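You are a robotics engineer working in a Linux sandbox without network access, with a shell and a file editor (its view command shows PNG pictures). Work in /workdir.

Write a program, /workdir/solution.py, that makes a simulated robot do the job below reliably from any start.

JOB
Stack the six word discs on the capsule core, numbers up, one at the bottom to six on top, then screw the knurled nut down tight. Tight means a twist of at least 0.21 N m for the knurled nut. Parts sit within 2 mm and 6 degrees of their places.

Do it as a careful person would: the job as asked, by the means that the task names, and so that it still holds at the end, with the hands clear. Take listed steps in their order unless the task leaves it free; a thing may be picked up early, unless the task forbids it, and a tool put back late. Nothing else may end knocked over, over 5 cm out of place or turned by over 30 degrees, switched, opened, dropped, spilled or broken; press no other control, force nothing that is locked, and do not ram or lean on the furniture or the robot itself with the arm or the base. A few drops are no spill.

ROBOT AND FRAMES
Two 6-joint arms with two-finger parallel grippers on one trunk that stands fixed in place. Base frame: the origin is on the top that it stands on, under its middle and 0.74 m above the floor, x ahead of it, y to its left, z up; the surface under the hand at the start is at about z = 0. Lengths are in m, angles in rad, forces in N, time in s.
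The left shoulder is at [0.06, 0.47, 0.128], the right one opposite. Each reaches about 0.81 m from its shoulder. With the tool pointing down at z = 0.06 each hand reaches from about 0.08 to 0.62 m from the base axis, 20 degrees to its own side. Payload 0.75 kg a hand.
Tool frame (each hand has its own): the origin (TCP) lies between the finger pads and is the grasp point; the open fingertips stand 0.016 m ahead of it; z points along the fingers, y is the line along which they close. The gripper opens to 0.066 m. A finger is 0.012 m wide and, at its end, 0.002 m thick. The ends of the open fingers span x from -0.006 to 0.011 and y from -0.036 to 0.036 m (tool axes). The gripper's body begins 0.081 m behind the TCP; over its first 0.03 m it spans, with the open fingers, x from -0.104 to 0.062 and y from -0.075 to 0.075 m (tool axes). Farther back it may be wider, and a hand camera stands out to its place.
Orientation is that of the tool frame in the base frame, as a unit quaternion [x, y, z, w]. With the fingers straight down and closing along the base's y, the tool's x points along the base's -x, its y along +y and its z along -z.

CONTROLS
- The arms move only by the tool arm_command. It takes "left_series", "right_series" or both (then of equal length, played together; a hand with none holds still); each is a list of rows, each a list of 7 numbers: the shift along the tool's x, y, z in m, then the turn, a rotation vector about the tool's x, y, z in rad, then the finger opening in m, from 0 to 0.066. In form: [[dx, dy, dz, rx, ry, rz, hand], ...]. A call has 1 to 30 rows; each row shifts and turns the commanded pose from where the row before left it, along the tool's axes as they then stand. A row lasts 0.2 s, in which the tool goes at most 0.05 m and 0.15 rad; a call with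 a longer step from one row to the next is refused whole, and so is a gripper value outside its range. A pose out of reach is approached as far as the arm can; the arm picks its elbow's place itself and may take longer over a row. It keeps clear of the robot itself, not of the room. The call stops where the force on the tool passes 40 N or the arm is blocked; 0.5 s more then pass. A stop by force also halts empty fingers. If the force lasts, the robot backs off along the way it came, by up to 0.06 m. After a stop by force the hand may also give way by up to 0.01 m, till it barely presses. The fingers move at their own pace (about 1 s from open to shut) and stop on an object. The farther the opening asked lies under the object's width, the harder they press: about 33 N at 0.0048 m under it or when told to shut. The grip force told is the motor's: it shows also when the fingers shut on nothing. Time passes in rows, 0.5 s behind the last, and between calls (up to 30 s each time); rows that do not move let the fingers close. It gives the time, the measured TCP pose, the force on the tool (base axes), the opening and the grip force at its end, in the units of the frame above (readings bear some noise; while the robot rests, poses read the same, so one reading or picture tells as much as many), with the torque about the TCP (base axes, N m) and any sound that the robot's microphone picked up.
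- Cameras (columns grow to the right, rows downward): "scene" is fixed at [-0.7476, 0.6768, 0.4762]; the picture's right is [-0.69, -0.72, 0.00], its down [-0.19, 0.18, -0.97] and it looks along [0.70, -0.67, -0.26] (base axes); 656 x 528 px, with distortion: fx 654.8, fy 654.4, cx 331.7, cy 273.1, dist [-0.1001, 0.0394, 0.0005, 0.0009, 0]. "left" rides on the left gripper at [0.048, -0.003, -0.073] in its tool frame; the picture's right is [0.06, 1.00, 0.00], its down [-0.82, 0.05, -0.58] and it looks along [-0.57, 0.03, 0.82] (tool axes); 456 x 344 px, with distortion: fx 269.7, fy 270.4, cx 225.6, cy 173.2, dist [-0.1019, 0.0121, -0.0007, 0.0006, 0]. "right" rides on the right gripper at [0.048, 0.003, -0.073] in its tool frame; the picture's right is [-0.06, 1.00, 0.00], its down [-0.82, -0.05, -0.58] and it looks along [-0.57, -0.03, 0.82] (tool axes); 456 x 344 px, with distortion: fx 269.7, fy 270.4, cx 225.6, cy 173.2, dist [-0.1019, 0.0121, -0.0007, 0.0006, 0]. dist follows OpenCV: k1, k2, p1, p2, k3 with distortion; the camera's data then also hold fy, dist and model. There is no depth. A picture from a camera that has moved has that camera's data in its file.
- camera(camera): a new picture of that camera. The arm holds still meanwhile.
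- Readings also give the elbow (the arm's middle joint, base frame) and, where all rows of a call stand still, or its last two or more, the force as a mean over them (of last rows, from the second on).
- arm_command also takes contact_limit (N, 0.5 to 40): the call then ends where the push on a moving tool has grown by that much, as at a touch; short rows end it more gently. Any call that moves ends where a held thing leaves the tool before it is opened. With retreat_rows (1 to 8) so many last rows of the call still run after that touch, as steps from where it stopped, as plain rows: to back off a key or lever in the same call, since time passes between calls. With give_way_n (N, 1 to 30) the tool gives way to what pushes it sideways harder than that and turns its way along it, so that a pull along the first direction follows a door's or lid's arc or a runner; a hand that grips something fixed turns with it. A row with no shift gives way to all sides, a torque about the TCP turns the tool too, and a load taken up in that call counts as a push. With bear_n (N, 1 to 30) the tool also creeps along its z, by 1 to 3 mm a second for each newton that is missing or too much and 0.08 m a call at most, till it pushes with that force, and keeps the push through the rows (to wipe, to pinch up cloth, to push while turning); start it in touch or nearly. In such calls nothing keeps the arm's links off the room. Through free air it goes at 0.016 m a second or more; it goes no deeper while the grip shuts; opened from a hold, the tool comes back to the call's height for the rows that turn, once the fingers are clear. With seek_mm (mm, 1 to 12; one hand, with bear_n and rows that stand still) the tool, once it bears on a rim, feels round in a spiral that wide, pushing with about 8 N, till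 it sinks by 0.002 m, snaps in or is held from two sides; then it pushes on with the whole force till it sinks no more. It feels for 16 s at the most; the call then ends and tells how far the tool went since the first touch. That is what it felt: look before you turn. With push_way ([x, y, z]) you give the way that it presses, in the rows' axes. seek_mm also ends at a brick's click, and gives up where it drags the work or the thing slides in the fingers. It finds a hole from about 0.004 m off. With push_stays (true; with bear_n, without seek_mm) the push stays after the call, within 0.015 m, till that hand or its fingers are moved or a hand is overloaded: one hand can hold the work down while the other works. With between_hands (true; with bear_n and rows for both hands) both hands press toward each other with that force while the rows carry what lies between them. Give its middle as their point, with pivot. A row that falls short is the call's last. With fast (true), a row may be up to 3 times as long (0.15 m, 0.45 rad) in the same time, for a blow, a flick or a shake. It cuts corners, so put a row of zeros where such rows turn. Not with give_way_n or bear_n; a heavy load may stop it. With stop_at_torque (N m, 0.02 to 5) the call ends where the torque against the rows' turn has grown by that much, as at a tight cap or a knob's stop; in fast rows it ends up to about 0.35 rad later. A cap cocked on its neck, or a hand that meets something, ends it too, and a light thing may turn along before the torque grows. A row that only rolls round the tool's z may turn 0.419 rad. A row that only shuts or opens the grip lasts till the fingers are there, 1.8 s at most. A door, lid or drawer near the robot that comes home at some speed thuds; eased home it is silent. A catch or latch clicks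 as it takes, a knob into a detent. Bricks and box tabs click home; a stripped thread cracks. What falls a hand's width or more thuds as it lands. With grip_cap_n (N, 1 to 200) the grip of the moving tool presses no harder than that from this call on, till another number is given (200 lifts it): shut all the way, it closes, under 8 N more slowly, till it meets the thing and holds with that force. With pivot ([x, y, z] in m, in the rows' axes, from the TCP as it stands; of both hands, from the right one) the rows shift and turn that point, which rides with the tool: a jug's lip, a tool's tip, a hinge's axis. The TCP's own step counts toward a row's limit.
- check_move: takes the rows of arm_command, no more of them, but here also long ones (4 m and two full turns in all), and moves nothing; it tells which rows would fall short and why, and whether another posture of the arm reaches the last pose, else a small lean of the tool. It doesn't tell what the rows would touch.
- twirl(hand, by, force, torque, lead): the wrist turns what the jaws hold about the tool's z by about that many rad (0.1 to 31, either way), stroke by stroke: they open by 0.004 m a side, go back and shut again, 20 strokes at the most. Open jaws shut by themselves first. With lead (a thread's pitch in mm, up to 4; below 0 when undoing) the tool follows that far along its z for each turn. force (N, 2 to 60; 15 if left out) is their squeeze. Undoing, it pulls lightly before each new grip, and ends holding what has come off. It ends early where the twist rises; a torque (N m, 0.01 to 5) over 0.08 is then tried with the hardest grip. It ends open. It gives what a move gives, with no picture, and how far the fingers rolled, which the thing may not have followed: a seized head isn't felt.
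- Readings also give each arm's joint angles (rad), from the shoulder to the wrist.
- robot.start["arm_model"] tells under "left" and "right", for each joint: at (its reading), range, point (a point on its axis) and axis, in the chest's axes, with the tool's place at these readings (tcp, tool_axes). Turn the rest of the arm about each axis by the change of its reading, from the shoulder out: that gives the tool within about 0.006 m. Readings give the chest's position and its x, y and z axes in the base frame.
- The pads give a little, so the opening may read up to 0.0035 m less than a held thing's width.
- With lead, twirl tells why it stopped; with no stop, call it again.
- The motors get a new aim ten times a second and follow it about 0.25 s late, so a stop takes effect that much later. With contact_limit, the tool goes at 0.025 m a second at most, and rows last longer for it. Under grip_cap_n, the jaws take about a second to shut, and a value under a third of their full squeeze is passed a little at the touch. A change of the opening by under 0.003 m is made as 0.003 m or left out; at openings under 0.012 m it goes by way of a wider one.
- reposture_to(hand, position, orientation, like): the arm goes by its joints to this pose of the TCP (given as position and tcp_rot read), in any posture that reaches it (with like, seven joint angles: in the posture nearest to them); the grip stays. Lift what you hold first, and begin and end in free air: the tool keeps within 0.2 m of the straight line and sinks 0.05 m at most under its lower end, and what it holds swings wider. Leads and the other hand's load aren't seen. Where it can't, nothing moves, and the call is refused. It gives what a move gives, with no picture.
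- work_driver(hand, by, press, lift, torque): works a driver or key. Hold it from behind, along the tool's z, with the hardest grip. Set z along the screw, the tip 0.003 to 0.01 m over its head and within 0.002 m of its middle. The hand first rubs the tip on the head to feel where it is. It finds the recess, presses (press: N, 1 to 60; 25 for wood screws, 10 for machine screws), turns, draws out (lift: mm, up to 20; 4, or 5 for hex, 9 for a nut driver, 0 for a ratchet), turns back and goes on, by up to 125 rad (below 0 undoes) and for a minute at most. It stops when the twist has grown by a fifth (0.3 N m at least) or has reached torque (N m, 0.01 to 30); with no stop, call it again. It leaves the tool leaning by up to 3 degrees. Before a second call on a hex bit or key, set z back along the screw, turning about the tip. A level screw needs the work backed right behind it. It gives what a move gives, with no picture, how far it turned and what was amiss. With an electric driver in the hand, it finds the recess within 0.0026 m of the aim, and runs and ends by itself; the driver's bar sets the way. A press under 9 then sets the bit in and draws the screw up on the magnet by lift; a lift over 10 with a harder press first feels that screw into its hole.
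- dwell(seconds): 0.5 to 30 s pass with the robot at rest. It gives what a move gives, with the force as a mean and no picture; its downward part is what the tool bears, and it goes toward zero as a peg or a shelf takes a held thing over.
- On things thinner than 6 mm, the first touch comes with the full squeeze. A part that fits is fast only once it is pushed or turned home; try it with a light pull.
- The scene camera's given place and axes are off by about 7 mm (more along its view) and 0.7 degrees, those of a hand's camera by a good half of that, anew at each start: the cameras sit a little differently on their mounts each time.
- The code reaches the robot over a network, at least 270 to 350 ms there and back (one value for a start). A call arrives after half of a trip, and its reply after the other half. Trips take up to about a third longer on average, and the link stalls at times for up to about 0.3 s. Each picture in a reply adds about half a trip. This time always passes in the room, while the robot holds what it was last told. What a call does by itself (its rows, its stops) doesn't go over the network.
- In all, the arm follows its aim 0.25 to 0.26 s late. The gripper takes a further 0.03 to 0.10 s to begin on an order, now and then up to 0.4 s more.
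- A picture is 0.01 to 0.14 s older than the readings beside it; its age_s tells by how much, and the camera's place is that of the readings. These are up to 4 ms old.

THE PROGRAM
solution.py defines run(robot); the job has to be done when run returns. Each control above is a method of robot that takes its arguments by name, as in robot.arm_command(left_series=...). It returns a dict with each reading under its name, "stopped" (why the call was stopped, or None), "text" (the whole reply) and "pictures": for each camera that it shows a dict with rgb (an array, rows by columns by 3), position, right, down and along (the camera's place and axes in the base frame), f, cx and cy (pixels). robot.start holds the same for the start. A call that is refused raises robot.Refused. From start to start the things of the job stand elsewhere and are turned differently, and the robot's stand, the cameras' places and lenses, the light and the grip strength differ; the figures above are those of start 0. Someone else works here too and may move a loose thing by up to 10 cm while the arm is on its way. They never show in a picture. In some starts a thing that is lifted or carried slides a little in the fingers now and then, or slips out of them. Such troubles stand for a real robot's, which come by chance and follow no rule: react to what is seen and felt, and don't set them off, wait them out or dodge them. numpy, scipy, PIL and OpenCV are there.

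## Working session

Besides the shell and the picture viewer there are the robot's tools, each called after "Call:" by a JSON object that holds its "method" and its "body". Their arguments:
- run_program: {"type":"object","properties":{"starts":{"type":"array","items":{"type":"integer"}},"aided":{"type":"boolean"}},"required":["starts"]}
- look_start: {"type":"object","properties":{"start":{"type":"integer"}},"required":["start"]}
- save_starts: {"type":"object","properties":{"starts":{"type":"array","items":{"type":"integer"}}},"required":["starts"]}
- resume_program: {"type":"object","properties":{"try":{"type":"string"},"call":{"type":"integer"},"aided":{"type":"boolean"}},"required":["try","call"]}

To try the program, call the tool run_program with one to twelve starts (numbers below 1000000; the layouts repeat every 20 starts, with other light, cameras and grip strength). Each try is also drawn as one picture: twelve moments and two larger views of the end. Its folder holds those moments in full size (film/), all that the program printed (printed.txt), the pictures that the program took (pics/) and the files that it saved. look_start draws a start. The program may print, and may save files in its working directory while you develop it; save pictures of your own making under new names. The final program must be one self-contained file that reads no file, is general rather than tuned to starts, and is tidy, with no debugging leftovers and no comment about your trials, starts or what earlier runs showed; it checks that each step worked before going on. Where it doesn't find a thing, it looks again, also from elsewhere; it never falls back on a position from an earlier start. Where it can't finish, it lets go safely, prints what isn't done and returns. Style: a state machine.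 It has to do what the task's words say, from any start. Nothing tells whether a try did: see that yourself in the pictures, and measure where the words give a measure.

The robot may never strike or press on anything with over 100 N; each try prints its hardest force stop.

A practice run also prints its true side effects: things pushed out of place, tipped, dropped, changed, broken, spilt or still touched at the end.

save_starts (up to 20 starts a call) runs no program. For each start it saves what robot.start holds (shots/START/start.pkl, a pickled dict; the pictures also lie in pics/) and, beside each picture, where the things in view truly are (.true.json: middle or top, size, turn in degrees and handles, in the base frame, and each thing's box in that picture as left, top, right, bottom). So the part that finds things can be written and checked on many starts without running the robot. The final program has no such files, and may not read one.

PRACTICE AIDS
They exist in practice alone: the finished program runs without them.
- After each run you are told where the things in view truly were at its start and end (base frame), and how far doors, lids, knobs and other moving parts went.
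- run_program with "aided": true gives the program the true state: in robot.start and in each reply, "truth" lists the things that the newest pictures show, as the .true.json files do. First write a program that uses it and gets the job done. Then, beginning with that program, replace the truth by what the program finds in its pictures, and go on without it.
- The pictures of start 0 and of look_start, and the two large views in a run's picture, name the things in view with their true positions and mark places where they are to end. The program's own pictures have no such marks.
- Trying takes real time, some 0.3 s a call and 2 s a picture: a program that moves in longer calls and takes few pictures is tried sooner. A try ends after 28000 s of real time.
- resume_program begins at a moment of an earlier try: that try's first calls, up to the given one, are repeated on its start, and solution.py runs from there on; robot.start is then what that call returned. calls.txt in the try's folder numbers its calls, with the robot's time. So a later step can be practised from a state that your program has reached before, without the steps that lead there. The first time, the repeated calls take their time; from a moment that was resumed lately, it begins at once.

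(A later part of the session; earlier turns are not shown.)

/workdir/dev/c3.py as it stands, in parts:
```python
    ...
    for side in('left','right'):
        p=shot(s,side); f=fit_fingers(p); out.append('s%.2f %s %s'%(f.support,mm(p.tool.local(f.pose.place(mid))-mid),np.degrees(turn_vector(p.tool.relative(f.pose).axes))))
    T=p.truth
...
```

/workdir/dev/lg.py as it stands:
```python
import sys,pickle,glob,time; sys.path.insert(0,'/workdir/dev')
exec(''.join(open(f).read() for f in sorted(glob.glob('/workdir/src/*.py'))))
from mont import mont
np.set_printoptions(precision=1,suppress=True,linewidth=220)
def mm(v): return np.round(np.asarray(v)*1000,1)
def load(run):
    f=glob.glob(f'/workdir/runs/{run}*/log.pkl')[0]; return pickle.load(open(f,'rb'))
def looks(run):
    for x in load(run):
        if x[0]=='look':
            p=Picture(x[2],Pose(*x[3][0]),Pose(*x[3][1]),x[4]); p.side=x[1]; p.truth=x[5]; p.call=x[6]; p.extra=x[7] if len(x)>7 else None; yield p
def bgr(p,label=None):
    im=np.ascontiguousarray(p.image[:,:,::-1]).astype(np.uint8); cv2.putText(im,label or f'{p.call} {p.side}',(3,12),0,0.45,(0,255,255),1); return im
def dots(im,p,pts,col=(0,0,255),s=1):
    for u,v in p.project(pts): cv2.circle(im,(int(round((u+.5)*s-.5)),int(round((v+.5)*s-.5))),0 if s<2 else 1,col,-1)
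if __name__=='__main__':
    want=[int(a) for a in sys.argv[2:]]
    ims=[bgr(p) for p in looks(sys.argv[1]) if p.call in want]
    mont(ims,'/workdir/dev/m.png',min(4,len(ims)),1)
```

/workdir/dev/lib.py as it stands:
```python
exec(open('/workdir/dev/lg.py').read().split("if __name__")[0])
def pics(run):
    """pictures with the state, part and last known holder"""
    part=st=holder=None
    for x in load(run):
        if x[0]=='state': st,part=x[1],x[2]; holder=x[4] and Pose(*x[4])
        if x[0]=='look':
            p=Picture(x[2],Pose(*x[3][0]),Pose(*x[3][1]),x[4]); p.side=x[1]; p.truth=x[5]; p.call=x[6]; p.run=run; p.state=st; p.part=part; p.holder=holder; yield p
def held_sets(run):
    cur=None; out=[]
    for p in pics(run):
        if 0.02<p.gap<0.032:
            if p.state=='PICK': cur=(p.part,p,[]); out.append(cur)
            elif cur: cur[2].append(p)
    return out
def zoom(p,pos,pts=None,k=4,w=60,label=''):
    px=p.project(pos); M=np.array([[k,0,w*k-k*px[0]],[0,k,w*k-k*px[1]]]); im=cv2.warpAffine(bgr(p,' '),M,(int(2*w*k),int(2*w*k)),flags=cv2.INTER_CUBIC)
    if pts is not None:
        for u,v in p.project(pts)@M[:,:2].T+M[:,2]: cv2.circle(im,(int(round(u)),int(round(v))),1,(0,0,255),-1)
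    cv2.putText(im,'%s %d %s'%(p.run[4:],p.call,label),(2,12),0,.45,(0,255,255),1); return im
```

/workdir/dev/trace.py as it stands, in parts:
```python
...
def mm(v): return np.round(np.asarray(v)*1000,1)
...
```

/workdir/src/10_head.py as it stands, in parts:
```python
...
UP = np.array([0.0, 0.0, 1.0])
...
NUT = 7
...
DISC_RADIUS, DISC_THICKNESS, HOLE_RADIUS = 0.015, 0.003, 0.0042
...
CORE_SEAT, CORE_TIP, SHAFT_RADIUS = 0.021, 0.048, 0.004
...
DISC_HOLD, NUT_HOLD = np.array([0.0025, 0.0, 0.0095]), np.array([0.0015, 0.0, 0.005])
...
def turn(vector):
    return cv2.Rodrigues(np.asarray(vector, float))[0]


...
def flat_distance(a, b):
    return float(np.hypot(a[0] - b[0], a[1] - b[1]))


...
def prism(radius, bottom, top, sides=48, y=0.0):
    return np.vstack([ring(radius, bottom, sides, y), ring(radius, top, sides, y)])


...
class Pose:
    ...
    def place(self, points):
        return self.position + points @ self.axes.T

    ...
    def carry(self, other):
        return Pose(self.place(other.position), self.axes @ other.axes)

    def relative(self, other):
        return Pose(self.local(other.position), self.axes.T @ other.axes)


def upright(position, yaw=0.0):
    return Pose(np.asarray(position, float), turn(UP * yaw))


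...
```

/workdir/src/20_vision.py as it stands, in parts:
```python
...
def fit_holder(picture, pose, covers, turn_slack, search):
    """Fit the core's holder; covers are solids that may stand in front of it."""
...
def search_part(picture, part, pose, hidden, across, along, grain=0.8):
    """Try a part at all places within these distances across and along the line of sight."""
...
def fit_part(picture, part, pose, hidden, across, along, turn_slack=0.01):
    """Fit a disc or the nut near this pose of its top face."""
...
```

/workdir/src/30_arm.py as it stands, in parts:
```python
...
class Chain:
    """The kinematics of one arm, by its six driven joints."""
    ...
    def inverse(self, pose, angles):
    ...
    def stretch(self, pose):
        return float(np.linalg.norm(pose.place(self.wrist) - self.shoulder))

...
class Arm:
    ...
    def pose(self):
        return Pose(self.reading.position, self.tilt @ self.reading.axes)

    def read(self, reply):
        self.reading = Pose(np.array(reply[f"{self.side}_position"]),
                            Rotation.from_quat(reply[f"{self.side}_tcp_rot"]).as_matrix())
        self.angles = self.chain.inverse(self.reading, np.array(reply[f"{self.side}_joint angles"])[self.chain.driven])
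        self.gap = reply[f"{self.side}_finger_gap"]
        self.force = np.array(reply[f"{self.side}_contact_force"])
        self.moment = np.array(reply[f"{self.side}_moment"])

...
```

```bash
cd /workdir && cat > dev/h2.py <<'E'
exec(open("/workdir/dev/lib.py").read())
runs=sys.argv[1:]; D=[]
def score(p,part,pose): return search_part(p,part,pose,p.fingers,0,0).support
for run in runs:
    P=list(pics(run))
    for part,p,later in held_sets(run):
        if part==NUT: continue
        pre=P[[q.call for q in P].index(p.call)-1]
        f0=fit_part(pre,part,upright(pre.tool.place(DISC_HOLD)),pre.fingers,.004,.004,.05)
        line='%s %d pre s%.2f %s'%(run[4:],part,f0.support,np.degrees(f0.pose.axes[:2,2]))
        best=fit_part(p,part,f0.pose,p.fingers,.003,.003,.05)
        ref=p.tool.relative(best.pose); line+=' ref s%.2f %s %s |'%(best.support,mm(ref.position),np.degrees(best.pose.axes[:2,2]))
        for q in later[:4]:
            if q.state!='ALIGN': continue
            f=fit_part(q,part,q.tool.carry(ref),q.fingers,.003,.003,.05); h=q.tool.relative(f.pose); d=np.r_[mm(h.position-ref.position),np.degrees(h.axes[:2,2]-ref.axes[:2,2])]; D.append(d)
            line+=' s%.2f %s'%(f.support,d[[0,2,3]])
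            alt=[fit_part(q,part,Pose(f.pose.position,turn(q.tool.axes[:,1]*t)@f.pose.axes),q.fingers,.003,.003,.005) for t in(-.16,-.08,0,.08,.16)]
            line+='('+' '.join('%.0f/%.0f'%(100*a.support,100*score(q,part,a.pose)) for a in alt)+')'
        print(line)
D=np.array(D); np.set_printoptions(precision=2); print('median abs',np.median(abs(D),0),'p90',np.percentile(abs(D),90,axis=0),'median',np.median(D,0))
E
python dev/h2.py 018_start0 018_start5 018_start13 018_start18 | cut -c1-250
```

```text
start0 1 pre s0.81 [-0.2 -0.4] ref s0.78 [ 2.4 -0.   7.5] [-0.5 -0.6] | s0.78 [-0.1  0.4  0.4](68/82 73/83 77/86 71/84 55/74) s0.88 [-0.4  0.8 -0.2](64/71 80/77 88/79 73/75 49/63)
start0 2 pre s0.84 [-0.2 -0.1] ref s0.79 [ 2.3  0.  10.5] [-0.8 -0.9] | s0.86 [ 0.1 -0.1 -1.2](67/73 75/74 86/77 80/77 57/71) s0.73 [-0.   0.3 -0.4](65/76 69/78 73/78 64/75 55/72)
start0 3 pre s0.86 [-0.3 -0. ] ref s0.49 [2.9 0.1 7.9] [-0.4 -0. ] | s0.95 [0.5 3.2 0.4](54/80 85/89 95/91 58/79 55/80) s1.00 [0.5 3.2 0.6](49/79 87/93 100/94 79/91 54/81)
start0 4 pre s0.92 [ 0.4 -0.1] ref s0.90 [ 0.3 -0.   8.7] [-0.3 -0.6] | s0.95 [-0.3  0.5  0.1](45/84 75/95 95/97 58/80 59/85) s0.99 [-0.3  0.5  0. ](44/79 79/92 99/95 57/77 60/81)
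start0 5 pre s0.85 [ 1.9 -0.2] ref s0.86 [ 2.8 -0.1 10.2] [ 1.9 -0.4] | s0.75 [ 0.   0.1 -0. ](66/81 67/76 75/83 76/83 55/76) s0.86 [ 0.1 -0.  -0.8](66/70 69/70 87/74 80/72 52/63) s0.74 [ 0.1  0.1 -0.8](68/78 68/76 74/83 78/81 51/71) s0.84 [ 0.1 -0. 
start0 6 pre s0.86 [-0.4 -0.7] ref s0.57 [ 0.9  0.  11. ] [-1.  1.] | s0.77 [ 1.8 -1.8 -0. ](57/76 64/76 76/73 48/70 49/65) s0.85 [ 1.7 -1.6  0.8](63/76 79/77 87/79 77/79 50/66) s0.86 [ 1.7 -1.7  0.9](60/77 80/78 86/78 76/76 53/64) s0.88 [ 1.4 -1.1  
start0 6 pre s0.87 [ 0.3 -0.5] ref s0.87 [ 4.1  0.  12.3] [-0.1 -0.3] | s0.80 [ 0.1 -0.1  0.1](66/82 72/82 81/83 70/79 44/69) s0.90 [-0.2  0.4  0.1](61/68 87/76 89/78 83/76 57/70)
start5 1 pre s0.91 [0.6 0.2] ref s0.90 [ 1.7 -0.1  7.7] [ 0.4 -0.2] | s0.94 [ 0.   0.  -0.3](73/84 90/91 94/93 86/91 45/75) s0.90 [-0.   0.1 -0.7](71/81 87/86 89/88 82/85 50/70)
start13 1 pre s0.93 [-0.4  0.4] ref s0.93 [3.  0.1 9.6] [-0.6  0.4] | s0.91 [ 0.  -0.  -0.3](64/83 84/89 91/89 87/86 53/75) s0.93 [-0.   0.1 -0.3](73/84 86/89 93/91 88/89 51/79)
start13 2 pre s0.93 [-0.3  0.5] ref s0.90 [2.  0.1 7.9] [-0.2  0.5] | s0.90 [-0.1  0.3  0.3](65/78 91/83 90/84 84/83 57/75) s0.95 [-0.1  0.1 -0.2](70/80 92/83 95/85 85/82 54/72)
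start13 3 pre s0.91 [-0.2  0.2] ref s0.86 [2.8 0.  9. ] [-0.6  0.2] | s0.89 [-0.   0.1 -0.1](67/77 86/85 88/82 85/80 53/72) s0.90 [ 0.  -0.1 -0.6](68/75 87/80 89/82 88/79 58/72)
start13 4 pre s0.94 [-0.1  0.2] ref s0.92 [2.2 0.1 8.6] [-0.3  0.1] | s0.92 [-0.1  0.2  0.2](70/79 91/84 92/84 87/81 63/72) s0.90 [-0.   0.1 -0.1](68/74 91/81 90/82 83/78 60/73)
start13 5 pre s0.95 [-0.5  0.4] ref s0.94 [2.1 0.1 8.1] [-0.2  0.5] | s0.82 [ 0.  -0.  -0.2](71/83 75/86 82/87 75/83 59/79) s0.92 [ 0.1 -0.2 -0.6](75/86 74/86 92/91 88/90 50/76) s0.88 [-0.1  0.3  0.3](61/80 88/91 88/91 89/88 56/75) s0.91 [ 0.  -0.  -
start13 6 pre s0.97 [-0.1  0.3] ref s0.95 [3.1 0.1 8.6] [-0.2  0.2] | s0.90 [-0.   0.1  0.1](62/80 78/84 90/87 79/83 61/72) s0.92 [-0.   0.1 -0.2](68/78 77/84 92/88 86/85 55/73)
start18 1 pre s0.93 [ 0.4 -1.1] ref s0.89 [ 3.  -0.1 10.4] [ 0.7 -1. ] | s0.88 [-0.1  0.2  0.3](75/84 76/84 88/86 85/83 54/76) s0.82 [ 0.   0.  -0.3](65/82 79/85 83/86 79/84 50/74)
start18 2 pre s0.90 [ 0.1 -0.7] ref s0.89 [ 2.1 -0.1  9.7] [ 0. -1.] | s0.91 [-0.1  0.2  0.1](64/83 90/90 91/92 91/89 50/71) s0.88 [-0.   0.1 -0. ](75/82 72/84 87/85 84/82 47/71)
start18 3 pre s0.90 [ 0.5 -0.7] ref s0.94 [ 1.5 -0.1  6.8] [ 0.5 -0.5] | s0.96 [-0.1  0.2  0.1](49/76 81/85 96/91 85/87 42/74) s1.00 [-0.1  0.3  0.2](49/77 84/93 100/96 85/93 41/76)
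start18 4 pre s0.91 [-0.3 -0.5] ref s0.91 [ 2.9 -0.1  9.7] [ 0.3 -0.2] | s0.91 [ 0.  -0.  -0.1](55/76 85/80 90/85 80/79 43/66) s0.96 [-0.1  0.2  0.1](52/76 88/93 96/95 83/90 63/80)
start18 5 pre s0.93 [-0.4 -0.8] ref s0.91 [ 2.9 -0.1  7.9] [ 0.3 -0.8] | s0.81 [ 0.1 -0.1 -0. ](66/83 78/88 83/87 82/85 48/72) s0.88 [ 0.1 -0.1 -0.2](70/83 79/83 88/86 86/83 46/71)
start18 6 pre s0.93 [-0.1 -0.7] ref s0.93 [ 3.5 -0.1 10.5] [-0.3 -0.6] | s0.80 [ 0.1 -0.1 -0.7](62/85 70/81 80/81 77/80 60/72) s0.89 [ 0.1 -0.1 -0.4](65/77 75/80 89/86 81/83 52/72) s0.86 [0.  0.1 0.1](66/87 65/84 85/88 75/83 53/72) s0.63 [ 0.9 -0.6  
median abs [0.1  0.   0.1  0.26 0.18] p90 [0.62 0.   1.25 0.84 0.37] median [ 0.    0.    0.1  -0.05  0.08]
```

```bash
cd /workdir && cat > dev/h3.py <<'E'
exec(open("/workdir/dev/lib.py").read())
# raw tilt of the hand against its readings, and holder position, per picture near the core
for run in sys.argv[1:]:
    L=load(run); last={}; read={}
    for x in L:
        if x[0]=='arm_command': last=x[2]
        if x[0]=='look' and last: read[x[6]]=Rotation.from_quat(last[x[1]+'_tcp_rot']).as_matrix()
    core=[np.array(t['centre'])*[1,1,0] for t in L[0][1]['truth'] if t['name']=='capsule core']
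    print(run,core)
    for p in pics(run):
        if p.holder is None or flat_distance(p.tool.position,p.holder.position)>.05 or p.tool.position[2]>.15: continue
        covers=[p.holder.place(prism(DISC_RADIUS,CORE_SEAT,CORE_SEAT+.003*min(p.part,6)))]
        if p.gap<.035: covers.append(p.tool.place(prism(.017,.005,.02 if p.part==NUT else .014))+p.tool.axes[:,0]*.0025)
        elif p.part==NUT: covers.append(p.holder.place(prism(.015,.04,.061)))
        f=fit_holder(p,p.holder,covers,(.03,.03,.05),.01); f=fit_holder(p,f.pose,covers,(.03,.03,.05),0)
        ax=read[p.call]@p.tool.axes.T@f.pose.axes[:,2]
        # holder position by the raw readings
        raw=Pose(p.tool.position,read[p.call]).carry(p.tool.relative(f.pose))
        print('%3d %-11s %s p%d s%.2f v%.2f z%3.0f raw axis %s foot %s tip %s'%(p.call,p.state,p.side[0],p.part,f.support,f.visible,p.tool.position[2]*1000,np.degrees(ax[:2]),mm(raw.position),mm(raw.place(UP*CORE_TIP))))
E
python dev/h3.py 018_start0 018_start18 | head -120
```

```text
018_start0 [array([ 0.2, -0.1,  0. ])]
 18 FIND_PART   r p1 s0.92 v1.00 z108 raw axis [-0.4 -0.8] foot [ 181.6 -142.4    0.7] tip [ 181.2 -143.    48.7]
 28 ALIGN       r p1 s0.98 v0.33 z 84 raw axis [-0.3 -1.3] foot [ 181.6 -142.5    0.9] tip [ 181.3 -143.6   48.9]
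 30 ALIGN       r p1 s0.87 v0.61 z 71 raw axis [-0.  -1.2] foot [ 182.2 -142.7   -0.1] tip [ 182.2 -143.7   47.9]
 40 THREAD_DISC r p1 s0.85 v0.69 z 39 raw axis [-0.4 -1.3] foot [ 181.7 -143.3   -0.3] tip [ 181.4 -144.4   47.6]
 43 INSPECT     r p1 s0.90 v1.00 z111 raw axis [-0.3 -1. ] foot [ 182.2 -142.1    1. ] tip [ 182.  -142.9   49. ]
 59 ALIGN       r p2 s0.94 v0.37 z 85 raw axis [-0.8 -1.3] foot [ 182.1 -142.5    0.4] tip [ 181.4 -143.6   48.4]
 61 ALIGN       r p2 s0.90 v0.61 z 76 raw axis [ 0.3 -0.9] foot [ 182.2 -142.9    0.1] tip [ 182.5 -143.6   48.1]
 74 THREAD_DISC r p2 s0.80 v0.61 z 43 raw axis [-0.2 -0.6] foot [ 181.9 -143.1    0. ] tip [ 181.7 -143.6   48. ]
 77 INSPECT     r p2 s0.89 v0.98 z110 raw axis [-0.5 -0.9] foot [ 182.  -141.9    1. ] tip [ 181.6 -142.7   49. ]
 91 ALIGN       r p3 s0.92 v0.70 z 88 raw axis [-1.8 -0.3] foot [ 183.8 -143.1    1.3] tip [ 182.4 -143.4   49.3]
 93 ALIGN       r p3 s0.79 v0.50 z 75 raw axis [-1.5 -0.9] foot [ 183.7 -143.3    1.3] tip [ 182.4 -144.    49.3]
104 THREAD_DISC r p3 s0.78 v0.60 z 50 raw axis [-1.6 -0.5] foot [ 183.5 -143.4    2. ] tip [ 182.1 -143.8   49.9]
107 INSPECT     r p3 s0.96 v0.87 z111 raw axis [-1.5 -1. ] foot [ 183.9 -142.8    1.8] tip [ 182.7 -143.6   49.8]
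110 INSPECT     r p3 s0.91 v0.86 z110 raw axis [-1.9 -0.9] foot [ 184.2 -143.1    1.9] tip [ 182.6 -143.9   49.9]
113 INSPECT     r p3 s0.96 v0.86 z110 raw axis [-1.7 -0.9] foot [ 183.7 -142.6    1.7] tip [ 182.3 -143.4   49.7]
116 INSPECT     r p3 s0.93 v0.86 z110 raw axis [-1.8 -0.9] foot [ 184.1 -143.     2.1] tip [ 182.6 -143.8   50.1]
126 ALIGN       r p4 s0.90 v0.71 z 87 raw axis [-1.9 -0.4] foot [ 183.8 -143.     1.7] tip [ 182.2 -143.4   49.6]
128 ALIGN       r p4 s0.80 v0.49 z 73 raw axis [-2.  -0.2] foot [ 184.  -142.6    2.2] tip [ 182.3 -142.7   50.2]
139 THREAD_DISC r p4 s0.74 v0.62 z 49 raw axis [-1.8 -0.9] foot [ 183.2 -143.8    1.5] tip [ 181.7 -144.5   49.4]
142 INSPECT     r p4 s0.91 v0.73 z111 raw axis [-2.1 -0.6] foot [ 184.6 -143.1    2.2] tip [ 182.8 -143.6   50.2]
144 INSPECT     r p4 s0.89 v0.83 z137 raw axis [-1.3 -0.7] foot [ 185.4 -142.6    1.7] tip [ 184.3 -143.1   49.7]
163 ALIGN       r p5 s0.90 v0.39 z 87 raw axis [-2.2 -0.6] foot [ 181.2 -142.4   -0.1] tip [ 179.4 -142.8   47.9]
165 ALIGN       r p5 s0.90 v0.62 z 72 raw axis [-0.4 -0.8] foot [ 181.9 -142.7    0.3] tip [ 181.6 -143.4   48.3]
167 ALIGN       r p5 s0.86 v0.50 z 82 raw axis [-2.3 -0.4] foot [ 181.7 -142.3    0.2] tip [ 179.8 -142.6   48.2]
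169 ALIGN       r p5 s0.91 v0.59 z 74 raw axis [-0.2 -0.4] foot [ 181.5 -142.9   -0.2] tip [ 181.3 -143.2   47.8]
179 THREAD_DISC r p5 s0.88 v0.61 z 48 raw axis [-0.4 -0.8] foot [ 181.1 -143.1   -0.3] tip [ 180.8 -143.8   47.7]
182 INSPECT     r p5 s0.94 v0.85 z108 raw axis [-0.3 -0.6] foot [ 181.6 -142.2    0.9] tip [ 181.4 -142.7   48.9]
192 ALIGN       r p6 s0.93 v0.33 z 86 raw axis [-0.5 -1.5] foot [ 181.7 -142.5    1.3] tip [ 181.3 -143.7   49.2]
194 ALIGN       r p6 s0.88 v0.55 z 71 raw axis [-0.3 -0.4] foot [ 182.  -143.    -0.8] tip [ 181.8 -143.3   47.2]
196 ALIGN       r p6 s1.00 v0.29 z 86 raw axis [-1.1 -0.9] foot [ 181.3 -142.5    0.4] tip [ 180.3 -143.2   48.4]
198 ALIGN       r p6 s0.86 v0.55 z 70 raw axis [ 0.6 -2.1] foot [ 182.9 -142.4    0.8] tip [ 183.3 -144.2   48.8]
200 ALIGN       r p6 s0.96 v0.39 z 85 raw axis [-1.3 -0.7] foot [ 181.7 -142.7    0.6] tip [ 180.6 -143.3   48.5]
202 ALIGN       r p6 s0.92 v0.46 z 72 raw axis [-0.6 -1.1] foot [ 181.4 -143.2   -1.2] tip [ 180.9 -144.1   46.8]
220 ALIGN       r p6 s0.97 v0.33 z 83 raw axis [-1.  -0.7] foot [ 181.6 -142.6    0.8] tip [ 180.8 -143.3   48.8]
222 ALIGN       r p6 s0.85 v0.59 z 76 raw axis [-0.7 -1.5] foot [ 183.4 -142.4    1.2] tip [ 182.8 -143.7   49.2]
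231 THREAD_DISC r p6 s0.83 v0.60 z 53 raw axis [-0.  -2.1] foot [ 182.2 -142.8    0.1] tip [ 182.2 -144.5   48. ]
234 INSPECT     r p6 s0.92 v0.78 z109 raw axis [-0.4 -0.6] foot [ 181.6 -142.3    0.7] tip [ 181.3 -142.9   48.7]
240 PICK        r p7 s0.94 v0.44 z 78 raw axis [-1.1  0.2] foot [ 183.8 -143.1    0.7] tip [ 182.8 -143.    48.7]
243 INSPECT     r p7 s0.90 v0.67 z110 raw axis [-0.3 -1. ] foot [ 181.7 -141.7    1.1] tip [ 181.5 -142.6   49.1]
312 PICK        r p7 s0.96 v0.40 z 75 raw axis [-1.2 -0.9] foot [ 183.5 -143.    -0.4] tip [ 182.5 -143.7   47.6]
315 INSPECT     r p7 s0.92 v0.67 z110 raw axis [-0.5 -1.1] foot [ 182.  -142.1    0.8] tip [ 181.6 -143.    48.8]
018_start18 [array([ 0.3, -0.1,  0. ])]
 18 FIND_PART   r p1 s0.97 v0.82 z110 raw axis [-0.7 -0.1] foot [ 337.1 -145.3    1.8] tip [ 336.6 -145.4   49.8]
 30 ALIGN       r p1 s0.96 v0.30 z 84 raw axis [-0.  -0.4] foot [ 336.4 -145.3    2.6] tip [ 336.4 -145.6   50.6]
 32 ALIGN       r p1 s0.94 v0.50 z 78 raw axis [ 0.1 -2.3] foot [ 334.7 -145.1    2.2] tip [ 334.8 -147.    50.2]
 44 THREAD_DISC r p1 s0.77 v0.57 z 43 raw axis [-0.4 -2.5] foot [ 334.6 -145.     2.7] tip [ 334.2 -147.1   50.6]
 47 INSPECT     r p1 s0.94 v0.98 z110 raw axis [-0.7 -0.3] foot [ 336.8 -145.3    1.9] tip [ 336.3 -145.6   49.9]
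 61 ALIGN       r p2 s0.98 v0.29 z 86 raw axis [ 0.2 -0.2] foot [ 336.3 -145.6    2.6] tip [ 336.5 -145.8   50.6]
 63 ALIGN       r p2 s0.91 v0.55 z 78 raw axis [-0.2 -1.7] foot [ 335.  -144.9    2.3] tip [ 334.8 -146.4   50.3]
 74 THREAD_DISC r p2 s0.82 v0.60 z 42 raw axis [-0.4 -1.1] foot [ 334.4 -145.2    1.3] tip [ 334.  -146.1   49.3]
 77 INSPECT     r p2 s0.90 v0.95 z108 raw axis [-0.5 -0.2] foot [ 336.7 -145.7    2.1] tip [ 336.3 -145.8   50.1]
 87 ALIGN       r p3 s0.94 v0.62 z 86 raw axis [0.2 0.6] foot [ 336.3 -145.9    1.3] tip [ 336.4 -145.4   49.3]
 89 ALIGN       r p3 s0.88 v0.46 z 73 raw axis [-0.3 -0.4] foot [ 334.9 -145.8    2.3] tip [ 334.6 -146.1   50.3]
100 THREAD_DISC r p3 s0.80 v0.56 z 46 raw axis [ 0.5 -0.4] foot [ 334.6 -145.9    1.9] tip [ 335.  -146.2   49.9]
103 INSPECT     r p3 s0.96 v0.91 z108 raw axis [ 0.4 -0.4] foot [ 336.4 -146.2    2.7] tip [ 336.8 -146.5   50.7]
116 ALIGN       r p4 s0.94 v0.61 z 90 raw axis [0.7 1. ] foot [ 336.3 -146.4    1.6] tip [ 336.9 -145.6   49.6]
118 ALIGN       r p4 s0.85 v0.46 z 74 raw axis [-0.4 -0.1] foot [ 335.1 -145.8    2.2] tip [ 334.8 -145.9   50.2]
128 THREAD_DISC r p4 s0.78 v0.55 z 49 raw axis [-0.2  0. ] foot [ 334.9 -146.1    2. ] tip [ 334.7 -146.    50. ]
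131 INSPECT     r p4 s0.97 v0.85 z108 raw axis [ 0.  -0.3] foot [ 336.7 -146.3    2.6] tip [ 336.7 -146.5   50.6]
141 ALIGN       r p5 s0.97 v0.31 z 87 raw axis [ 0.5 -0.4] foot [ 336.4 -145.2    2.8] tip [ 336.8 -145.5   50.8]
143 ALIGN       r p5 s0.93 v0.54 z 74 raw axis [-0.2 -1.8] foot [ 334.7 -145.1    2.3] tip [ 334.4 -146.6   50.2]
155 THREAD_DISC r p5 s0.87 v0.57 z 52 raw axis [-0.2 -1.7] foot [ 334.7 -145.1    2.1] tip [ 334.5 -146.5   50.1]
158 INSPECT     r p5 s0.90 v0.81 z110 raw axis [-0.9 -0.2] foot [ 337.  -145.2    1.7] tip [ 336.3 -145.3   49.7]
168 ALIGN       r p6 s0.97 v0.32 z 87 raw axis [-0.1 -0.3] foot [ 336.6 -145.5    3.3] tip [ 336.5 -145.8   51.3]
170 ALIGN       r p6 s0.89 v0.47 z 75 raw axis [-1.4 -0.8] foot [ 335.5 -145.2    0.6] tip [ 334.3 -145.8   48.6]
172 ALIGN       r p6 s0.98 v0.32 z 82 raw axis [-0.1  0.5] foot [ 336.3 -145.5    1.5] tip [ 336.2 -145.    49.5]
174 ALIGN       r p6 s0.95 v0.55 z 79 raw axis [-0.9 -0.7] foot [ 335.3 -145.1    1.5] tip [ 334.5 -145.7   49.5]
176 ALIGN       r p6 s0.93 v0.30 z 83 raw axis [ 0.4 -0.1] foot [ 336.3 -145.7    2.3] tip [ 336.7 -145.8   50.3]
178 ALIGN       r p6 s0.93 v0.56 z 77 raw axis [-0.7 -0.6] foot [ 335.  -145.1    1.5] tip [ 334.4 -145.7   49.4]
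189 THREAD_DISC r p6 s0.87 v0.55 z 53 raw axis [-1.  -0.2] foot [ 334.5 -145.5    1.3] tip [ 333.7 -145.7   49.3]
192 INSPECT     r p6 s0.91 v0.76 z107 raw axis [-0.8 -0.1] foot [ 337.  -145.6    2.2] tip [ 336.3 -145.6   50.2]
203 ALIGN       r p7 s0.93 v0.53 z 92 raw axis [ 0.1 -2.1] foot [ 335.  -145.     2.3] tip [ 335.1 -146.7   50.2]
205 ALIGN       r p7 s0.92 v0.55 z 80 raw axis [-0.2 -2.3] foot [ 334.9 -145.     2.4] tip [ 334.7 -147.    50.3]
217 RUN_DOWN    r p7 s0.88 v0.80 z 64 raw axis [-1.1 -0.5] foot [ 335.2 -144.8    1.9] tip [ 334.3 -145.2   49.9]
224 RUN_DOWN    r p7 s0.85 v0.78 z 55 raw axis [-1.1 -0.3] foot [ 334.7 -144.6    2.2] tip [ 333.8 -144.8   50.2]
232 RUN_DOWN    r p7 s0.92 v0.80 z 62 raw axis [-0.6 -0.4] foot [ 334.7 -144.9    1.8] tip [ 334.2 -145.2   49.8]
247 RUN_DOWN    r p7 s0.88 v0.81 z 58 raw axis [-1.1 -0.4] foot [ 335.3 -144.8    1.9] tip [ 334.3 -145.1   49.9]
257 RUN_DOWN    r p7 s0.88 v0.78 z 58 raw axis [-1.1 -0.4] foot [ 335.  -145.1    2. ] tip [ 334.1 -145.4   50. ]
270 RUN_DOWN    r p7 s0.86 v0.80 z 59 raw axis [-1.3 -0.2] foot [ 335.1 -145.3    2.1] tip [ 334.1 -145.5   50.1]
277 RUN_DOWN    r p7 s0.90 v0.81 z 63 raw axis [-0.8 -0.4] foot [ 334.9 -144.8    1.8] tip [ 334.2 -145.1   49.8]
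284 TIGHTEN     r p7 s0.87 v0.78 z 60 raw axis [-0.7 -0.3] foot [ 335.2 -145.4    1.8] tip [ 334.6 -145.7   49.8]
303 TIGHTEN     r p7 s0.84 v0.81 z 58 raw axis [-1.1 -0.5] foot [ 335.1 -145.     2.1] tip [ 334.1 -145.5   50.1]
320 INSPECT     r p7 s0.92 v0.69 z108 raw axis [-0.3  1. ] foot [ 336.7 -145.7    1.9] tip [ 336.5 -144.9   49.9]
322 INSPECT     r p7 s0.93 v0.56 z140 raw axis [ 0.4 -1.2] foot [ 335.6 -144.8    2. ] tip [ 335.9 -145.8   49.9]
```

```bash
cd /workdir && cat dev/q1.py; cat > dev/q4.py <<'E'
exec(open("/workdir/dev/lib.py").read())
# replay commands: per call, commanded joints vs measured
run,side,lo,hi=sys.argv[1],sys.argv[2],int(sys.argv[3]),int(sys.argv[4])
L=load(run); st=L[0][1]; ch=Chain(st['arm_model'][side],np.array(st['chest position']))
def rd(r): 
    P=Pose(np.array(r[side+'_position']),Rotation.from_quat(r[side+'_tcp_rot']).as_matrix()); return P,ch.inverse(P,np.array(r[side+'_joint angles'])[ch.driven])
aim,cmd=rd(st); np.set_printoptions(precision=3)
for x in L:
    if x[0]=='arm_command' and side+'_series' in x[1]:
        path=[]
        for row in x[1][side+'_series']:
            aim=aim.carry(Pose(np.array(row[:3]),turn(row[3:6]))); cmd=ch.inverse(aim,cmd); path.append((cmd,ch.stretch(aim),aim.position))
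        P,q=rd(x[2])
        if lo<=x[3]<=hi:
            for c,s,p in path[-7:]: print('      ',c,'%.4f'%s,mm(p))
            print(x[3],'q',q,'lead',cmd-q,'stretch %.4f'%ch.stretch(P),mm(P.position),x[2]['stopped'],'reach' in x[2]['text'])
        if x[2]['stopped'] or 'out of reach' in x[2]['text']: aim,cmd=P,q
E
python dev/q4.py 018_start0 right 180 187; python dev/q4.py 018_start13 left 180 186; grep -h "err \[" runs/018_*/printed.txt | python -c "
import sys,re,numpy as np
E=[];
for l in sys.stdin:
    m=re.search(r'err \[([^\]]*)\]',l); e=np.array(m.group(1).split(),float); E.append(e)
    if abs(e[2])>6 or np.hypot(*e[:2])>7: print(l.strip()[:120])
E=np.array(E); print(len(E),E.std(0))"
```

```text
import sys; sys.argv=sys.argv[:1]+sys.argv[1:]
exec(open('/workdir/dev/lg.py').read().split("if __name__")[0])
np.set_printoptions(precision=3)
L=load(sys.argv[1]); side=sys.argv[2]
for x in L:
    if x[0] in('arm_command','twirl','dwell'):
        r=x[2]; k=dict(x[1]); rows=np.array(k.pop(side+'_series',[[0]*7]))
        R=Rotation.from_quat(r[side+'_tcp_rot']).as_matrix()
        print(x[3],len(rows),rows[:,:6].sum(0),'%.3f'%rows[-1,6],k,'\n      ',mm(r[side+'_position']),np.array(r[side+'_joint angles'])[[0,1,3,4,5,6]],'zaxis',np.degrees(R[:2,2]).round(1),r['stopped'])
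print(L[3][2]['text'] if len(sys.argv)>3 else '')
       [ 1.289  0.201  1.951 -0.13   1.085 -0.216] 0.3871 [ 179.4 -139.5   47.7]
180 q [ 1.288  0.2    1.952 -0.129  1.082 -0.217] lead [ 0.001  0.001 -0.001 -0.001  0.003  0.001] stretch 0.3869 [ 179.5 -139.3   47.8] None False
       [ 1.289  0.191  1.945 -0.13   1.089 -0.216] 0.3886 [ 180.1 -137.4   52.8]
       [ 1.289  0.155  1.915 -0.13   1.155 -0.216] 0.3955 [ 180.7 -137.8   74. ]
       [ 1.289  0.122  1.88  -0.117  1.221 -0.239] 0.4034 [ 179.  -137.8   95. ]
       [ 1.249  0.027  1.978 -0.078  1.167 -0.29 ] 0.3809 [ 179.1 -157.6  101.1]
       [ 1.206 -0.068  2.054 -0.032  1.131 -0.351] 0.3626 [ 179.  -174.8  110.7]
       [ 1.206 -0.068  2.054 -0.032  1.131 -0.351] 0.3626 [ 179.  -174.8  110.7]
181 q [ 1.212 -0.053  2.046 -0.039  1.136 -0.344] lead [-0.006 -0.015  0.009  0.007 -0.004 -0.007] stretch 0.3647 [ 179.  -173.   108.4] None False
       [ 1.319  0.461  1.36  -0.009  1.303 -0.258] 0.5062 [181.4  -4.7  96.4]
       [ 1.329  0.545  1.226 -0.001  1.352 -0.241] 0.5273 [181.1  19.4  94.7]
       [ 1.337  0.637  1.072 -0.001  1.412 -0.241] 0.5487 [182.2  43.2  92.9]
       [ 1.346  0.744  0.886  0.006  1.489 -0.226] 0.5702 [181.9  67.2  91.2]
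       [ 1.353  0.885  0.628  0.006  1.604 -0.226] 0.5918 [182.9  90.9  89.4]
       [ 1.353  0.85   0.682  0.006  1.558 -0.226] 0.5881 [183.1  91.6  93.6]
       [ 1.353  0.85   0.682  0.006  1.558 -0.226] 0.5881 [183.1  91.6  93.6]
183 q [ 1.349  0.857  0.668  0.002  1.576 -0.225] lead [ 0.004 -0.007  0.014  0.004 -0.018 -0.   ] stretch 0.5892 [185.5  89.7  93.6] None False
       [ 1.353  0.882  0.682  0.006  1.558 -0.226] 0.5881 [182.8  90.2  75.1]
       [ 1.353  0.891  0.694  0.006  1.54  -0.226] 0.5872 [182.9  90.6  66.1]
       [ 1.353  0.902  0.705  0.006  1.524 -0.226] 0.5864 [183.   91.   57.1]
       [ 1.345  0.913  0.713  0.006  1.509 -0.226] 0.5858 [187.3  90.5  48.1]
       [ 1.345  0.916  0.746  0.006  1.474 -0.226] 0.5832 [187.2  90.1  36.9]
       [ 1.345  0.92   0.774  0.006  1.44  -0.226] 0.5808 [187.1  89.6  25.6]
       [ 1.345  0.92   0.774  0.006  1.44  -0.226] 0.5808 [187.1  89.6  25.6]
185 q [ 1.349  0.918  0.764  0.     1.446 -0.223] lead [-0.004  0.002  0.01   0.005 -0.006 -0.003] stretch 0.5817 [186.5  91.3  29.9] None False
       [ 1.345  0.888  0.774  0.006  1.44  -0.226] 0.5808 [187.8  92.6  44.2]
       [ 1.345  0.871  0.806  0.006  1.411 -0.226] 0.5779 [187.7  92.4  44.4]
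       [ 1.345  0.871  0.806  0.006  1.411 -0.226] 0.5779 [187.7  92.4  44.4]
187 q [ 1.346  0.905  0.791  0.007  1.421 -0.23 ] lead [-0.    -0.034  0.015 -0.002 -0.01   0.004] stretch 0.5793 [186.9  91.2  29.5] None False
       [ 1.081  0.505  1.413 -0.012  1.214 -0.494] 0.4972 [288.3  46.2  60. ]
       [ 1.081  0.483  1.383 -0.012  1.266 -0.494] 0.5023 [288.1  46.5  79.1]
       [ 1.081  0.464  1.349 -0.012  1.319 -0.494] 0.5080 [288.   46.9  98.1]
       [ 1.063  0.411  1.416 -0.012  1.325 -0.51 ] 0.4967 [287.2  66.8 103.8]
       [ 1.046  0.359  1.464 -0.023  1.334 -0.522] 0.4882 [288.6  83.9 113.4]
       [ 1.046  0.359  1.464 -0.023  1.334 -0.522] 0.4882 [288.6  83.9 113.4]
180 q [ 1.047  0.373  1.464 -0.019  1.325 -0.521] lead [-0.001 -0.014  0.    -0.005  0.009 -0.   ] stretch 0.4882 [288.3  81.8 107.3] None False
       [ 1.254  0.611  1.11  -0.023  1.452 -0.314] 0.5438 [223.7 -14.6  95.5]
       [ 1.288  0.672  1.008 -0.023  1.492 -0.28 ] 0.5567 [210.9 -33.4  93.4]
       [ 1.321  0.743  0.888 -0.023  1.543 -0.248] 0.5701 [198.1 -52.2  91.4]
       [ 1.352  0.829  0.735 -0.023  1.609 -0.218] 0.5841 [185.2 -70.9  89.3]
       [ 1.381  0.942  0.528 -0.023  1.704 -0.19 ] 0.5976 [172.2 -88.7  87.1]
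       [ 1.381  0.907  0.596 -0.023  1.643 -0.19 ] 0.5939 [172.6 -90.5  86.5]
       [ 1.381  0.907  0.596 -0.023  1.643 -0.19 ] 0.5939 [172.6 -90.5  86.5]
182 q [ 1.38   0.911  0.583 -0.026  1.654 -0.188] lead [ 0.001 -0.003  0.012  0.003 -0.011 -0.002] stretch 0.5946 [173.4 -90.2  88.4] None False
       [ 1.374  0.908  0.596 -0.023  1.643 -0.19 ] 0.5939 [176.  -89.8  86.5]
       [ 1.372  0.903  0.641 -0.023  1.607 -0.19 ] 0.5910 [177.  -88.4  75.2]
       [ 1.37   0.903  0.68  -0.007  1.575 -0.19 ] 0.5883 [174.9 -87.6  63.6]
       [ 1.368  0.938  0.712 -0.007  1.546 -0.19 ] 0.5859 [175.3 -83.5  34.4]
       [ 1.368  0.941  0.737 -0.007  1.519 -0.19 ] 0.5840 [175.2 -83.2  25.4]
       [ 1.368  0.945  0.758 -0.007  1.493 -0.19 ] 0.5822 [175.1 -82.8  16.5]
       [ 1.368  0.945  0.758 -0.007  1.493 -0.19 ] 0.5822 [175.1 -82.8  16.5]
184 q [ 1.371  0.944  0.737 -0.013  1.506 -0.188] lead [-0.004  0.001  0.021  0.006 -0.014 -0.003] stretch 0.5839 [174.9 -85.3  23.4] None False
       [ 1.368  0.913  0.758 -0.007  1.493 -0.19 ] 0.5822 [175.8 -86.   34.4]
       [ 1.368  0.886  0.822 -0.007  1.434 -0.19 ] 0.5765 [175.6 -85.3  30.7]
       [ 1.368  0.886  0.822 -0.007  1.434 -0.19 ] 0.5765 [175.6 -85.3  30.7]
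186 q [ 1.371  0.914  0.812 -0.014  1.44  -0.188] lead [-0.003 -0.027  0.009  0.007 -0.005 -0.003] stretch 0.5774 [175.  -83.8  18.2] None False
[117] r -> [187.6 150.4  79.8] err [  0.6  -2.6 -11.8] [-1.4  0.3 -0.1] F [ -2.1 -11.6   0. ] gap 47.6
[147] r -> [125.   32.1  79.5] err [ 4.1 -4.  -9.4] [-1.8  0.1 -0.3] F [-1.3 -8.9 -0.2] gap 47.9
[183] r -> [183.9  90.9  79.5] err [ 1.6 -1.2 14.1] [ 0.7 -0.2  0.2] F [ -3.2 -15.   -2.1] gap 47.6
[185] r -> [186.7  91.7  44.1] err [ -0.2  -0.4 -14.2] [-0.8  0.1  0. ] F [0.4 3.1 2.5] gap 47.6
[207] r -> [ 260. -175.  170.] err [ 9.3 -6.  -5.5] [-0.1  0.  -1. ] F [ 1.3  0.4 -4. ] gap 66.1
[182] l -> [174.1 -89.3  75. ] err [-0.7 -0.9 13.4] [-0.9 -0.7  0.3] F [ 1.7 -6.1  2.9] gap 47.9
[184] l -> [174.6 -86.6  36.5] err [  0.3   1.3 -13.1] [1.2 0.4 0.6] F [ 0.4 -1.5  3.2] gap 47.9
[104] r -> [293.2  93.6  79.8] err [-2.  -2.1 -8. ] [-1.2 -0.   0.1] F [ -6.  -12.9  -0.4] gap 47.9
[219] l -> [220.  30. 200.] err [-8.4 -3.5  0.1] [ 0.3 -0.8 -0.2] F [-1.8  9.2 -4. ] gap 65.9
[299] l -> [220.  30. 200.] err [-8.1 -2.4 -0.2] [ 0.4 -0.6 -0.2] F [-2.8  9.3 -3.6] gap 65.9
375 [1.79256114 1.43606217 2.35379197]
```

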